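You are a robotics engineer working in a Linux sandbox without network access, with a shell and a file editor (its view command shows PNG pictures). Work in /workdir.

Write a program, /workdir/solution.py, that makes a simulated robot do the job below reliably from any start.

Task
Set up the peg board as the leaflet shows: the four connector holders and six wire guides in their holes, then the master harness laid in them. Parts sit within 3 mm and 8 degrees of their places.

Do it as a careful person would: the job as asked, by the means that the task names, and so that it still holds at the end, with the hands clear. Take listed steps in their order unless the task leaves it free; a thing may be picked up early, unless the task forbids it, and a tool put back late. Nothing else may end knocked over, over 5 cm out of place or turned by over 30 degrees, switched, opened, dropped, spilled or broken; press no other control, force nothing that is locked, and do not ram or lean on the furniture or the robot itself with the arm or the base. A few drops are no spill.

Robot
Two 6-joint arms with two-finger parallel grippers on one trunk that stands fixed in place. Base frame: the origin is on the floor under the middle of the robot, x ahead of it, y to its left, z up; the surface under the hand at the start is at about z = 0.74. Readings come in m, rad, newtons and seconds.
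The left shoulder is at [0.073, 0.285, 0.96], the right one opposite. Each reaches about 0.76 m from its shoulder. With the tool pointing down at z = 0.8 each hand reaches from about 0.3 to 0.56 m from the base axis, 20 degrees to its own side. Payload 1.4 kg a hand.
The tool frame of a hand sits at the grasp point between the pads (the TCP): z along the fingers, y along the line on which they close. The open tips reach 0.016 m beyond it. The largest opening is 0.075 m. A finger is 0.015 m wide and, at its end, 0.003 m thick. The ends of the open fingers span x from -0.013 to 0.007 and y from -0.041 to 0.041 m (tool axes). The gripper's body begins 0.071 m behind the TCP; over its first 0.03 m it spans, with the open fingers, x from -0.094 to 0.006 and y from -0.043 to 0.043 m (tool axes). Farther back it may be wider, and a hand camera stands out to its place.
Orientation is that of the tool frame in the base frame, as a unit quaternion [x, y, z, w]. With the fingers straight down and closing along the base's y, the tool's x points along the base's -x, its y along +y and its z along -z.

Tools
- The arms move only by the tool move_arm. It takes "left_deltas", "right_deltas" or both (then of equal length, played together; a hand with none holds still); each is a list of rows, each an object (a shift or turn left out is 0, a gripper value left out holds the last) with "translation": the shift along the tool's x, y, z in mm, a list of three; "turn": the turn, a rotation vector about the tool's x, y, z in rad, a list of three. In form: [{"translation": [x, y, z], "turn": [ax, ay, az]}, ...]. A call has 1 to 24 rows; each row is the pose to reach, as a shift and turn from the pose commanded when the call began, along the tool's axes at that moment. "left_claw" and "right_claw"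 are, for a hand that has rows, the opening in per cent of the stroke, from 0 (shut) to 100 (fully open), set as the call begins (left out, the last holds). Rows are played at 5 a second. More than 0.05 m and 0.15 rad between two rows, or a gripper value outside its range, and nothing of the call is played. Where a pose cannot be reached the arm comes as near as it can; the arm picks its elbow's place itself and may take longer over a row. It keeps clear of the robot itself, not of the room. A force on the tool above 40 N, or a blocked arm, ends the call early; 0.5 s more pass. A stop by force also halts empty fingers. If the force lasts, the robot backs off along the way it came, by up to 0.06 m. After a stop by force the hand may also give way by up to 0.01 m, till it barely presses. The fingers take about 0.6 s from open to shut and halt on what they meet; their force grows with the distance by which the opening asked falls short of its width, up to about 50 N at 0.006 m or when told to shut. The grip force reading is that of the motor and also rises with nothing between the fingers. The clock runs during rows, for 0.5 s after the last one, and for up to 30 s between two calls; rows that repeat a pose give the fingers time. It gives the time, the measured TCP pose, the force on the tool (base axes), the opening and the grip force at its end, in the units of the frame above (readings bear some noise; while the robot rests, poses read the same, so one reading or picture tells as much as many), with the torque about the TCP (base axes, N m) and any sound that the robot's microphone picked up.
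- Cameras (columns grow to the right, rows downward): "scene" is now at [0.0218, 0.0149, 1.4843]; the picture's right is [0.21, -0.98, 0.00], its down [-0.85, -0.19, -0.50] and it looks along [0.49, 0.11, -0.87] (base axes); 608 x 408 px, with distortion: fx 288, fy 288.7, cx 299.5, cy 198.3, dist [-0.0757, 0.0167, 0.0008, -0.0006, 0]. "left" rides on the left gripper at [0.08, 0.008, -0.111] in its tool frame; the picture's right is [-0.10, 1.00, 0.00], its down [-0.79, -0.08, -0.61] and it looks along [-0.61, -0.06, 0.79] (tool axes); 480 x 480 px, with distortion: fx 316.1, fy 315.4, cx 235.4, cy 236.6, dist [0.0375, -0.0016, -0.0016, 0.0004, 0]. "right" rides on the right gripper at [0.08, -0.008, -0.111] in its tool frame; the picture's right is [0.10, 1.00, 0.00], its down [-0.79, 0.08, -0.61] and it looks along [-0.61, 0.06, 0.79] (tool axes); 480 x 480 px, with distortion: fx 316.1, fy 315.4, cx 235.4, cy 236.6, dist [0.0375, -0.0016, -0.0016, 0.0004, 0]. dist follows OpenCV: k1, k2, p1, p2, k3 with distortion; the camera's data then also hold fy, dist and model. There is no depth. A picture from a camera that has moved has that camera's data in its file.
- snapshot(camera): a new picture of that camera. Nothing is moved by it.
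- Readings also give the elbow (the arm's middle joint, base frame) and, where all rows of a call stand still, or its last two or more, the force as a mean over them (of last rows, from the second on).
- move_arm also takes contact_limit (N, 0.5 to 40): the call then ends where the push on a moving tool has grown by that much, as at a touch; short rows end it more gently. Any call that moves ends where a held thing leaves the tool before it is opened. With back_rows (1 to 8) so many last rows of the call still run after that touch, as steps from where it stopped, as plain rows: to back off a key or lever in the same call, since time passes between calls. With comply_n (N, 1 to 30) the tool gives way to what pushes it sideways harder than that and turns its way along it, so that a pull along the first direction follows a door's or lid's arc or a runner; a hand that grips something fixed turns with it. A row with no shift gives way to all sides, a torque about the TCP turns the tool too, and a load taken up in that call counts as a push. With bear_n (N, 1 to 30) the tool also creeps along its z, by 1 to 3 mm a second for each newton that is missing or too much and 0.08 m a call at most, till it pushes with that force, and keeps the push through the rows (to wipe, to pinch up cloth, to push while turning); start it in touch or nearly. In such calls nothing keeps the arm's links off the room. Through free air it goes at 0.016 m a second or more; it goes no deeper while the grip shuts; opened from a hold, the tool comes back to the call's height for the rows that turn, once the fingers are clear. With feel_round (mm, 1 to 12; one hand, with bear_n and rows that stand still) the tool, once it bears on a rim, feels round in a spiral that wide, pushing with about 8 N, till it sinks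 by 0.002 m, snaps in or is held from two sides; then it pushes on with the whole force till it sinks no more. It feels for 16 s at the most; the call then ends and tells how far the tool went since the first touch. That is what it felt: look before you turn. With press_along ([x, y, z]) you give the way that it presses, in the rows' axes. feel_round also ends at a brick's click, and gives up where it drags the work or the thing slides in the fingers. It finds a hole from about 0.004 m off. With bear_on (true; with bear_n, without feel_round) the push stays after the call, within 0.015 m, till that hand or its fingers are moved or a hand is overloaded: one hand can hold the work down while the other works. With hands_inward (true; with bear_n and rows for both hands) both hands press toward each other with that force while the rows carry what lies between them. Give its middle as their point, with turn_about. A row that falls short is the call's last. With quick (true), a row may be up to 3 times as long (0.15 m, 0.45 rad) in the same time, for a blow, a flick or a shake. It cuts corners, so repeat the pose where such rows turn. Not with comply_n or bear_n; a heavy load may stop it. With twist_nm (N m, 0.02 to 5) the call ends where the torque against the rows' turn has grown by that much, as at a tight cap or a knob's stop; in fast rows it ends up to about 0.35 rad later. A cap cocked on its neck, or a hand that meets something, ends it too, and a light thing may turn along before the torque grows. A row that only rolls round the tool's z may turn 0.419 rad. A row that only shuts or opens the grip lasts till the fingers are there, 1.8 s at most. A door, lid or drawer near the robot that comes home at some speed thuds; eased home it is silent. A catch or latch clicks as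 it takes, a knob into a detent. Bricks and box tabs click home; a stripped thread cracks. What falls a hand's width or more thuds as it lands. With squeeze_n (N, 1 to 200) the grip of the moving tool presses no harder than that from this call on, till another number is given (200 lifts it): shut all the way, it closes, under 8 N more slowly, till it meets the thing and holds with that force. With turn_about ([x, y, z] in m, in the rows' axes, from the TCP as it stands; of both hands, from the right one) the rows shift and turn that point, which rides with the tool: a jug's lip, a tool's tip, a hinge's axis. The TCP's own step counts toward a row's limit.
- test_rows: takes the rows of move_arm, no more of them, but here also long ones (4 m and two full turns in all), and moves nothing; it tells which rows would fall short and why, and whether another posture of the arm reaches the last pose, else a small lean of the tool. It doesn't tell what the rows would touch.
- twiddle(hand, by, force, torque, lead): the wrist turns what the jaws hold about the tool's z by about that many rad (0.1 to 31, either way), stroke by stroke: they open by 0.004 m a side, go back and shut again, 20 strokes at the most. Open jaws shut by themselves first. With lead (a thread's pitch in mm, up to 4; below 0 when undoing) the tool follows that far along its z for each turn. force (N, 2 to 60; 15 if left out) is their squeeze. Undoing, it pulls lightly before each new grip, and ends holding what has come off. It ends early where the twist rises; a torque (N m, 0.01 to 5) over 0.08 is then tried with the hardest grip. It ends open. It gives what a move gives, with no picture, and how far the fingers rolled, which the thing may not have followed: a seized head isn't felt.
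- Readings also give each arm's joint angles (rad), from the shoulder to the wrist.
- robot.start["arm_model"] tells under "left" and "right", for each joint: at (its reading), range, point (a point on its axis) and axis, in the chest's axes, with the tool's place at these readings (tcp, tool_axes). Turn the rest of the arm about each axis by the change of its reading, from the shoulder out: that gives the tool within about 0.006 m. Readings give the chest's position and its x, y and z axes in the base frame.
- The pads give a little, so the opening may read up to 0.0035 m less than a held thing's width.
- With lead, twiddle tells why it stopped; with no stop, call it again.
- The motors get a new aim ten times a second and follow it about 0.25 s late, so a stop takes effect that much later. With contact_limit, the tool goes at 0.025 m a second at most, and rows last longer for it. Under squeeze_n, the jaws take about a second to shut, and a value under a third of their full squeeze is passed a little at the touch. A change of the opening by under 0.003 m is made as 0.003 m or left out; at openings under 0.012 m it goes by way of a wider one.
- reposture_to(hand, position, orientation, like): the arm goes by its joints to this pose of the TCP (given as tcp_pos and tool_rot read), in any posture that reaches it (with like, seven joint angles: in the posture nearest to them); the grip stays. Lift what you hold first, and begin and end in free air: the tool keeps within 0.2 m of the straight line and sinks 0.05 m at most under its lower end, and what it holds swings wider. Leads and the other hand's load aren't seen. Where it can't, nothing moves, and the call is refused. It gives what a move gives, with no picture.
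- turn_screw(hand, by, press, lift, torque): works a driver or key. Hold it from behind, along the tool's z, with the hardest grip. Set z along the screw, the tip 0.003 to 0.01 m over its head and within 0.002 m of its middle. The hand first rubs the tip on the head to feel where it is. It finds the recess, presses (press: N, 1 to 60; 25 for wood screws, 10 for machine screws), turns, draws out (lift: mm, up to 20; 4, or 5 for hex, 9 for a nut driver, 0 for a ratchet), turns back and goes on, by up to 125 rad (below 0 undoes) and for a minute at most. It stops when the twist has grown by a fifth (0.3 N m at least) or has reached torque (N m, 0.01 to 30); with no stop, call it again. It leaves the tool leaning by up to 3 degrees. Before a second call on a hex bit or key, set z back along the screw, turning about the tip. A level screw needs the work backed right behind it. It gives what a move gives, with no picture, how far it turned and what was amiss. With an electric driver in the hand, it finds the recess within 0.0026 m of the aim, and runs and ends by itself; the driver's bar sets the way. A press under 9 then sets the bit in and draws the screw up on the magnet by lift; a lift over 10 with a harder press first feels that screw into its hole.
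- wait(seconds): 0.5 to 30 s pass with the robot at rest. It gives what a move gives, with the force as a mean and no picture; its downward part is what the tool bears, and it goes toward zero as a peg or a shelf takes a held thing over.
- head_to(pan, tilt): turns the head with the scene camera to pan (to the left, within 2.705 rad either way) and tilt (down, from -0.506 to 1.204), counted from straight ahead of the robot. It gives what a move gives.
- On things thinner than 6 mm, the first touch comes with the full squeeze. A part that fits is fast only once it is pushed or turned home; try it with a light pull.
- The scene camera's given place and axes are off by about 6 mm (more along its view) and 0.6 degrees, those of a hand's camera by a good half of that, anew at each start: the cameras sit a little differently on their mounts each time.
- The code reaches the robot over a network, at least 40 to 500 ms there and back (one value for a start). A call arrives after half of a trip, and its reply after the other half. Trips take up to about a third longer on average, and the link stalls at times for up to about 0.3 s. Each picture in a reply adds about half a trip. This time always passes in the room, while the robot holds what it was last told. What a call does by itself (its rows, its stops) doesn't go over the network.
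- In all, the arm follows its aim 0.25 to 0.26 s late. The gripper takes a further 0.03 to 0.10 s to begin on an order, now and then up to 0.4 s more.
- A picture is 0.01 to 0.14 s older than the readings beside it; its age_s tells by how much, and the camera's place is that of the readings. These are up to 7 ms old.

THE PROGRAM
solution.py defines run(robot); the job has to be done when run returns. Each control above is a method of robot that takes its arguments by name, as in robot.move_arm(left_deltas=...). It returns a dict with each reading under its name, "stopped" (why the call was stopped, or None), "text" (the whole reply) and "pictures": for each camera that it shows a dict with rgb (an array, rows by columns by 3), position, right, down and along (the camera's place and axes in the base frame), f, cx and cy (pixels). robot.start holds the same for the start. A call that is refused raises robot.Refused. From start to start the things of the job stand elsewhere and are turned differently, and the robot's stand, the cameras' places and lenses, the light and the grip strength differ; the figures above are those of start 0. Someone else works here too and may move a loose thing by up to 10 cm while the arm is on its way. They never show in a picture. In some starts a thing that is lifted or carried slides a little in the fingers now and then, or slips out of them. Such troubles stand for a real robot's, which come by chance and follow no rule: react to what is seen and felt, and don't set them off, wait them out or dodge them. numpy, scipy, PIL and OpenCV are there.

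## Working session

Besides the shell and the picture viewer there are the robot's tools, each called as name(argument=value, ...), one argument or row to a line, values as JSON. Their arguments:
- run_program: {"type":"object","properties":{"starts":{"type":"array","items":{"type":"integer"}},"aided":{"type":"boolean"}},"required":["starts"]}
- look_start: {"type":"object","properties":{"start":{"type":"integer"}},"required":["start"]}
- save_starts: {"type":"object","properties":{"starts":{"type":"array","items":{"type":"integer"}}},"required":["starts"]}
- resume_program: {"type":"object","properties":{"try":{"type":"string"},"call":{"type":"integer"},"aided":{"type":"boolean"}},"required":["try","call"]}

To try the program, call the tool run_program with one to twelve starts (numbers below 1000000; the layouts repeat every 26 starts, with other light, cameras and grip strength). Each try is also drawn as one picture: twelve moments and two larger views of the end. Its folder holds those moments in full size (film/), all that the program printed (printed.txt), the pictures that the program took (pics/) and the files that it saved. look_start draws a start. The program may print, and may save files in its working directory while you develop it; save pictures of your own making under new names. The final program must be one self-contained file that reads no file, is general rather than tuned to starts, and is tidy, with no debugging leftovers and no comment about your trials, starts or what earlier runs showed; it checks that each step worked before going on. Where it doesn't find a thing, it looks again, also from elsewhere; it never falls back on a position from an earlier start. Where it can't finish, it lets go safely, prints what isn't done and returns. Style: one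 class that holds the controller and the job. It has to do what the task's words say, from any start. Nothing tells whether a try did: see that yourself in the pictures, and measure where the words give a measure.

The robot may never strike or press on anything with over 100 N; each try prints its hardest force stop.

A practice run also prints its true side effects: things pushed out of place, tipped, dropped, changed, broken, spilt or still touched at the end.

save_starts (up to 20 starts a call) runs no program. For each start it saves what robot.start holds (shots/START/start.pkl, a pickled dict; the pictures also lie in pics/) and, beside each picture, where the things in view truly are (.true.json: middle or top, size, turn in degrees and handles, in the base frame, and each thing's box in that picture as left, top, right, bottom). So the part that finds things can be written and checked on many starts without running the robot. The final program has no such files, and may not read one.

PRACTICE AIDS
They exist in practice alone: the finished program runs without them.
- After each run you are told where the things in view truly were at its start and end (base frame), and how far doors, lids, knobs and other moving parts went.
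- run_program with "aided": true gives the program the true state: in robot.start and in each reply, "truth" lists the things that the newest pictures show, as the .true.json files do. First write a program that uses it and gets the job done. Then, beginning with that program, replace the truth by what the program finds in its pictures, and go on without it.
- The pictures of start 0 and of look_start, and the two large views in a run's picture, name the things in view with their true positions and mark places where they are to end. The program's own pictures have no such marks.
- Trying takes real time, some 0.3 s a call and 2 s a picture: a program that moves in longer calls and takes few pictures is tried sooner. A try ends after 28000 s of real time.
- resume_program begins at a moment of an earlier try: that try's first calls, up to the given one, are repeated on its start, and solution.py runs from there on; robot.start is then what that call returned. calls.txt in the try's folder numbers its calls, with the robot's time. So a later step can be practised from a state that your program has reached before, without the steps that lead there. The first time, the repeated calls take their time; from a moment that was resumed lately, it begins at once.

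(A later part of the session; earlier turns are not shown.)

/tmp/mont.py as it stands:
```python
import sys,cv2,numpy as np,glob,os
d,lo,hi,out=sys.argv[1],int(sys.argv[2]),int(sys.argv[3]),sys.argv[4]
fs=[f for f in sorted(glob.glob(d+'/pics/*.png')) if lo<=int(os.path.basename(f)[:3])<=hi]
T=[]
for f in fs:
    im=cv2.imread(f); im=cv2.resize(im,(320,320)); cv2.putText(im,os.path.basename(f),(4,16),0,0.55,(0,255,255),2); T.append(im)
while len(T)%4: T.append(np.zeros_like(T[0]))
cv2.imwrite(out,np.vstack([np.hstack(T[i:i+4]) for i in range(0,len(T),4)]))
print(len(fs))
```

View /tmp/m153.png

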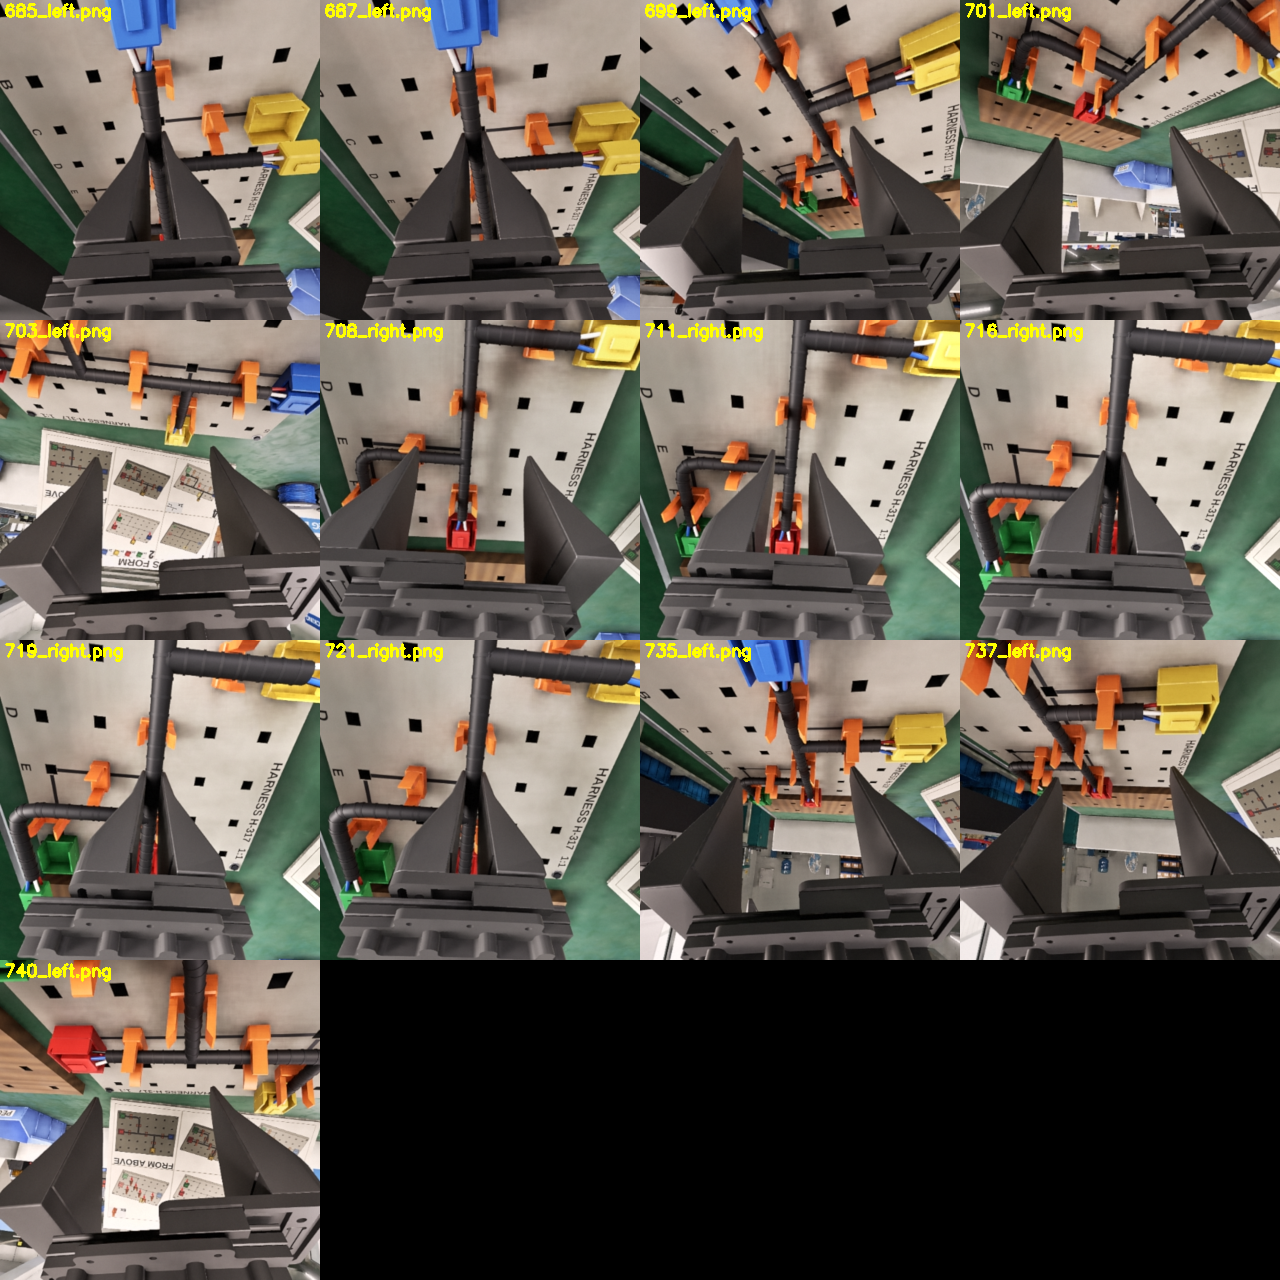

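```bash
cd /workdir; cmp solution.py dev/final_v4.py && cat > solution.py <<'E'
def run(robot):
    s = robot.start
    print("stopped:", s.get("stopped"), "| widths", s.get("left_width"), s.get("right_width"))
    print(s.get("text", "")[:700])
E
echo done
```

```text
done
```

resume_program(
  try="032_start153",
  call=600,
)

```text
start 153: the program ran to its end; ended at 962 s after 0 calls; force stops 0; side effects: none; picture: runs/033_start153/film.png
truly, at the start (base frame, m): wire guide middle [0.252, -0.331, 0.748], turned 3.0 degrees; wire guide middle [0.353, -0.326, 0.768], turned -54.0 degrees; wire guide middle [0.55, -0.306, 0.768], turned 27.0 degrees; wire guide middle [0.221, -0.427, 0.768], turned -164.0 degrees; wire guide middle [0.29, -0.559, 0.768], turned 49.0 degrees; wire guide middle [0.232, -0.189, 0.768], turned -58.0 degrees; connector holder middle [0.508, -0.335, 0.757], turned -158.0 degrees; connector holder middle [0.609, -0.423, 0.761], turned 17.0 degrees; connector holder middle [0.483, -0.578, 0.761], turned 13.0 degrees; connector holder middle [0.214, -0.283, 0.761], turned -117.0 degrees; master harness middle [0.415, 0.275, 0.748], turned -102.0 degrees; peg stand middle [0.385, -0.43, 0.75], turned -90.0 degrees
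truly, at the end (base frame, m): wire guide middle [0.33, -0.175, 0.775], turned 0.0 degrees; wire guide middle [0.38, -0.225, 0.775], turned -90.0 degrees; wire guide middle [0.43, -0.075, 0.775], turned -1.0 degrees; wire guide middle [0.38, -0.125, 0.775], turned -90.0 degrees; wire guide middle [0.28, -0.225, 0.775], turned -90.0 degrees; wire guide middle [0.38, -0.025, 0.775], turned 90.0 degrees; connector holder middle [0.38, 0.027, 0.768], turned -90.0 degrees; connector holder middle [0.482, -0.075, 0.768], turned -180.0 degrees; connector holder middle [0.38, -0.277, 0.768], turned 90.0 degrees; connector holder middle [0.28, -0.277, 0.768], turned 90.0 degrees; master harness middle [0.415, 0.276, 0.748], turned -102.0 degrees; parts bin middle [0.29, 0.625, 0.777], turned -178.0 degrees; peg stand middle [0.385, -0.43, 0.75], turned -90.0 degrees; wire spool middle [0.805, 0.302, 0.77], turned -65.0 degrees; wire spool middle [0.805, 0.418, 0.77], turned -90.0 degrees; wire spool middle [0.27, -0.835, 0.77], turned 0.0 degrees
stopped: stopped in row 6 (left hand): the held thing left the tool; the commanded pose is now the measured one | widths 0.0 0.0749
clock: 962.3
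left_tcp_pos: [0.4311, 0.3487, 0.7942]
left_tool_rot: [0.788, 0.613, -0.06, 0.009]
left_contact_force: [-0.2, 0.3, -2.5]
left_moment: [-0.03, -0.04, 0.06]
left_width: 0.0
left_grasp_force: 37.4
left_joint angles: [-0.056, 0.609, 0.0, 1.785, 0.836, 1.487, -1.881]
left_elbow: [0.231, 0.3101, 1.1771]
right_tcp_pos: [0.1637, -0.534, 1.0208]
right_tool_rot: [0.541, 0.836, -0.053, 0.078]
right_contact_force: [0.6, -1.6, 1.1]
right_moment: [-0.05, -0.03, -0.03]
right_width: 0.0749
right_grasp_force: 0.1
right_joint angles: [-1.152, -0.056, 0.0, 1.702, 1.307, 1.574, -0.003]
right_elbow: [0.0618, -0.3049, 1.2241]
left joints allow a turn about the tool's z of: [0.175, -4.014]
chest posit
```

resume_program(
  try="032_start80",
  call=609,
)

```text
start 80: the program ran to its end; ended at 989 s after 0 calls; force stops 0; side effects: wj master is still touched; picture: runs/034_start80/film.png
truly, at the start (base frame, m): wire guide middle [0.611, -0.243, 0.768], turned -105.0 degrees; wire guide middle [0.455, -0.28, 0.768], turned -125.0 degrees; wire guide middle [0.635, -0.153, 0.768], turned 99.0 degrees; wire guide middle [0.459, -0.543, 0.768], turned -85.0 degrees; wire guide middle [0.427, -0.563, 0.754], turned -159.0 degrees; connector holder middle [0.396, -0.489, 0.758], turned -92.0 degrees; connector holder middle [0.612, -0.073, 0.761], turned -135.0 degrees; connector holder middle [0.612, -0.386, 0.761], turned -26.0 degrees; connector holder middle [0.253, -0.251, 0.758], turned -172.0 degrees; master harness middle [0.439, 0.288, 0.748], turned 97.0 degrees; peg stand middle [0.435, -0.38, 0.75], turned -90.0 degrees; parts bin middle [0.34, 0.675, 0.777], turned -178.0 degrees
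truly, at the end (base frame, m): wire guide middle [0.33, -0.175, 0.775], turned 91.0 degrees; wire guide middle [0.43, -0.075, 0.775], turned -88.0 degrees; wire guide middle [0.48, -0.025, 0.775], turned 180.0 degrees; wire guide middle [0.43, -0.175, 0.775], turned -90.0 degrees; wire guide middle [0.38, -0.125, 0.775], turned 0.0 degrees; wire guide middle [0.43, 0.025, 0.775], turned 88.0 degrees; connector holder middle [0.43, 0.077, 0.768], turned -90.0 degrees; connector holder middle [0.532, -0.025, 0.768], turned -180.0 degrees; connector holder middle [0.43, -0.227, 0.768], turned 90.0 degrees; connector holder middle [0.33, -0.227, 0.768], turned 90.0 degrees; master harness middle [0.432, -0.073, 0.783], turned -90.0 degrees; peg stand middle [0.435, -0.38, 0.75], turned -90.0 degrees; parts bin middle [0.34, 0.675, 0.777], turned -178.0 degrees; leaflet middle [0.778, -0.13, 0.873], turned -87.0 degrees
stopped: None | widths 0.0751 0.0104
clock: 989.4
left_tcp_pos: [0.1647, 0.5336, 1.0194]
left_tool_rot: [-0.541, 0.835, 0.053, 0.084]
left_contact_force: [2.4, 2.5, 1.1]
left_mean force: [2.0, 2.25, 1.53]
left_moment: [0.05, 0.05, 0.09]
left_width: 0.0751
left_grasp_force: 0.1
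left_joint angles: [-1.15, -0.066, 0.0, 1.717, 1.292, 1.569, -0.002]
left_elbow: [0.0611, 0.3019, 1.223]
right_tcp_pos: [0.4289, -0.0931, 0.7918]
right_tool_rot: [0.69, 0.72, 0.041, -0.061]
right_contact_force: [3.3, 0.8, 0.0]
right_mean force: [3.91, 0.94, -0.24]
right_moment: [0.05, 0.03, 0.04]
right_width: 0.0104
right_grasp_force: 54.0
right_joint angles: [0.356, 0.695, 0.0, 1.698, 0.728, 1.424, 1.885]
right_elbow: [0.237, -0.234, 1.163]
right joints
```

```bash
cd /workdir; cp solution.py dev/probe.py; cp dev/final_v4.py solution.py
```

```text
(no output)
```

```bash
cd /workdir; cmp solution.py dev/final_v4.py && echo "solution = v4"; cmp solution.py runs/032_start153/solution.py && echo "same as the tried one"
```

```text
solution = v4
same as the tried one
```

```bash
cd /workdir; cp dev/probe.py solution.py; echo ok
```

```text
ok
```

resume_program(
  try="032_start80",
  call=610,
)

```text
start 80: the program ran to its end; ended at 992 s after 0 calls; force stops 0; side effects: none; picture: runs/035_start80/film.png
truly, at the start (base frame, m): wire guide middle [0.611, -0.243, 0.768], turned -105.0 degrees; wire guide middle [0.455, -0.28, 0.768], turned -125.0 degrees; wire guide middle [0.635, -0.153, 0.768], turned 99.0 degrees; wire guide middle [0.459, -0.543, 0.768], turned -85.0 degrees; wire guide middle [0.427, -0.563, 0.754], turned -159.0 degrees; connector holder middle [0.396, -0.489, 0.758], turned -92.0 degrees; connector holder middle [0.612, -0.073, 0.761], turned -135.0 degrees; connector holder middle [0.612, -0.386, 0.761], turned -26.0 degrees; connector holder middle [0.253, -0.251, 0.758], turned -172.0 degrees; master harness middle [0.439, 0.288, 0.748], turned 97.0 degrees; peg stand middle [0.435, -0.38, 0.75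], turned -90.0 degrees; parts bin middle [0.34, 0.675, 0.777], turned -178.0 degrees
truly, at the end (base frame, m): wire guide middle [0.33, -0.175, 0.775], turned 91.0 degrees; wire guide middle [0.43, -0.075, 0.775], turned -88.0 degrees; wire guide middle [0.48, -0.025, 0.775], turned 180.0 degrees; wire guide middle [0.43, -0.175, 0.775], turned -90.0 degrees; wire guide middle [0.38, -0.125, 0.775], turned 0.0 degrees; wire guide middle [0.43, 0.025, 0.775], turned 88.0 degrees; connector holder middle [0.43, 0.077, 0.768], turned -90.0 degrees; connector holder middle [0.532, -0.025, 0.768], turned -180.0 degrees; connector holder middle [0.43, -0.227, 0.768], turned 90.0 degrees; connector holder middle [0.33, -0.227, 0.768], turned 90.0 degrees; master harness middle [0.434, -0.074, 0.783], turned -90.0 degrees; peg stand middle [0.435, -0.38, 0.75], turned -90.0 degrees; parts bin middle [0.34, 0.675, 0.777], turned -178.0 degrees; leaflet middle [0.778, -0.13, 0.873], turned -87.0 degrees
stopped: stopped in row 5 (right hand): the held thing left the tool; the commanded pose is now the measured one | widths 0.0751 0.0
clock: 991.5
left_tcp_pos: [0.1647, 0.5336, 1.0192]
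left_tool_rot: [-0.541, 0.835, 0.054, 0.083]
left_contact_force: [0.8, 0.2, -0.2]
left_moment: [0.04, 0.0, 0.04]
left_width: 0.0751
left_grasp_force: 0.1
left_joint angles: [-1.15, -0.066, 0.0, 1.717, 1.292, 1.571, 0.0]
left_elbow: [0.0611, 0.3022, 1.2229]
right_tcp_pos: [0.4311, -0.0936, 0.8244]
right_tool_rot: [0.69, 0.72, 0.042, -0.057]
right_contact_force: [0.5, 0.0, 0.7]
right_moment: [-0.02, 0.01, 0.0]
right_width: 0.0
right_grasp_force: 39.4
right_joint angles: [0.354, 0.634, 0.0, 1.656, 0.827, 1.431, 1.885]
right_elbow: [0.2251, -0.2389, 1.1731]
right joints allow a turn about the tool's z of: [0.0, -4.014]
chest position: [0.0001,
```

```bash
cd /workdir; cp dev/final_v4.py solution.py; cmp solution.py runs/032_start80/solution.py && echo restored; python3 /tmp/mont.py runs/032_start84 520 560 /tmp/m84.png; python3 /tmp/mont.py runs/032_start112 415 500 /tmp/m112.png
```

```text
restored
9
10
```

```bash
cd /workdir; cmp solution.py dev/final_v4.py && cmp solution.py runs/032_start80/solution.py && echo "solution = v4 = tried"; grep -n -E "open\(|pickle|truth|imwrite|np\.save|np\.load|TODO|debug" solution.py; grep -c "^class " solution.py; awk 'length>120' solution.py | wc -l; grep -n "print(" solution.py
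```

```text
solution = v4 = tried
1
0
1994:                print("The %s hand is not clear: %s" % (hand, trouble))
2022:                print("Setback:", trouble)
2031:            print("The arms are not parked:", trouble)
2033:            print("Not in place:", self.describe(self.pending()))
2035:            print("The peg board is set up and the harness is laid in.")
```

View /tmp/m84.png

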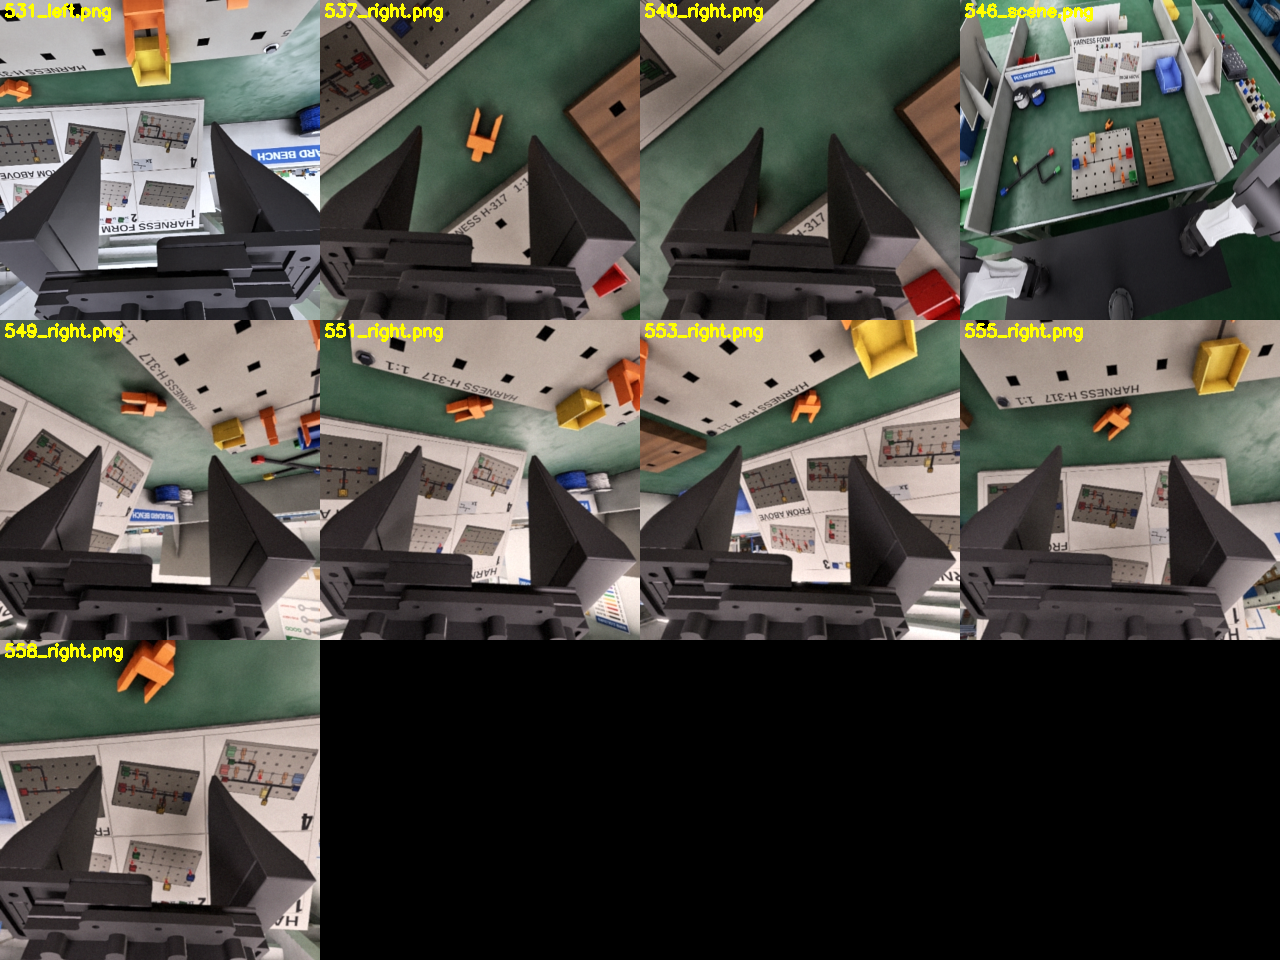

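View /tmp/m112.png

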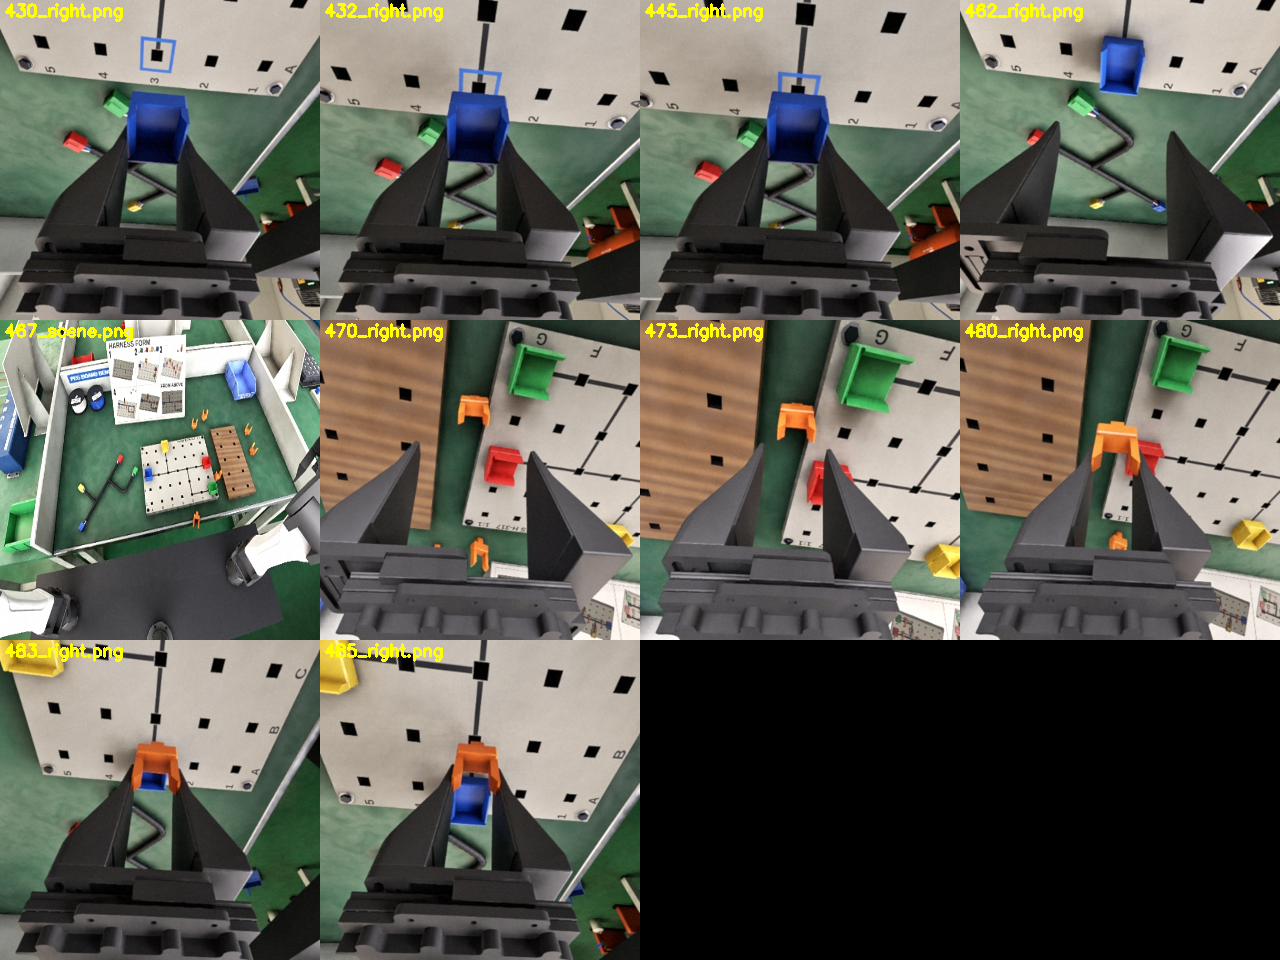

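```bash
cd /workdir; python3 /tmp/mont.py runs/032_start112 225 462 /tmp/m112.png; python3 -c "
import cv2; im=cv2.imread('/tmp/m112.png'); print(im.shape); cv2.imwrite('/tmp/m112.png',cv2.resize(im,None,fx=0.65,fy=0.65,interpolation=cv2.INTER_AREA))"
```

```text
29
(2560, 1280, 3)
```

View /tmp/m112.png

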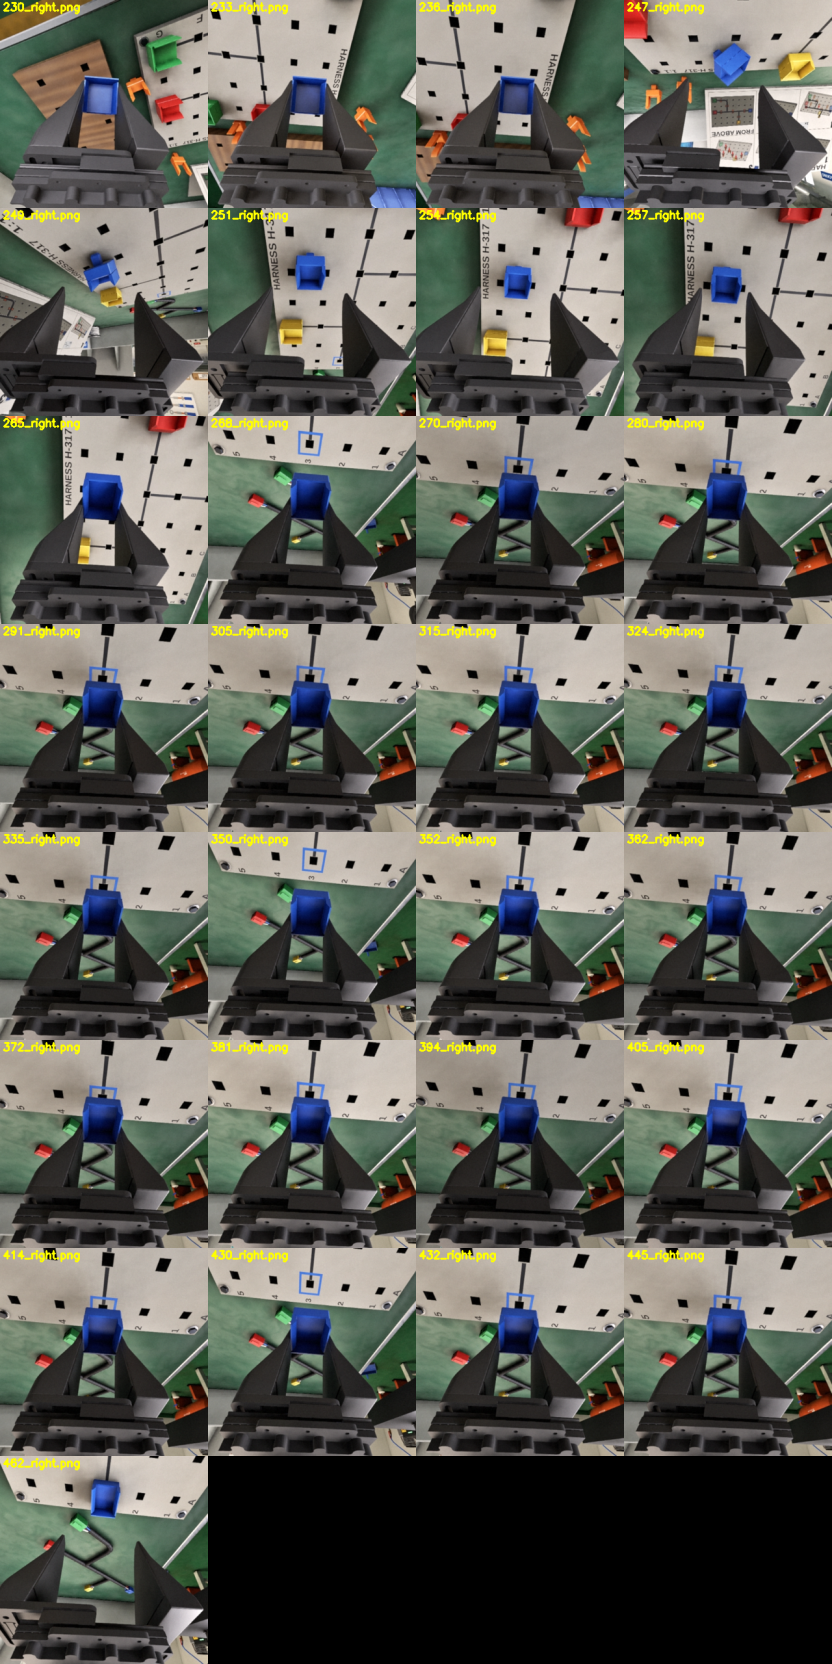

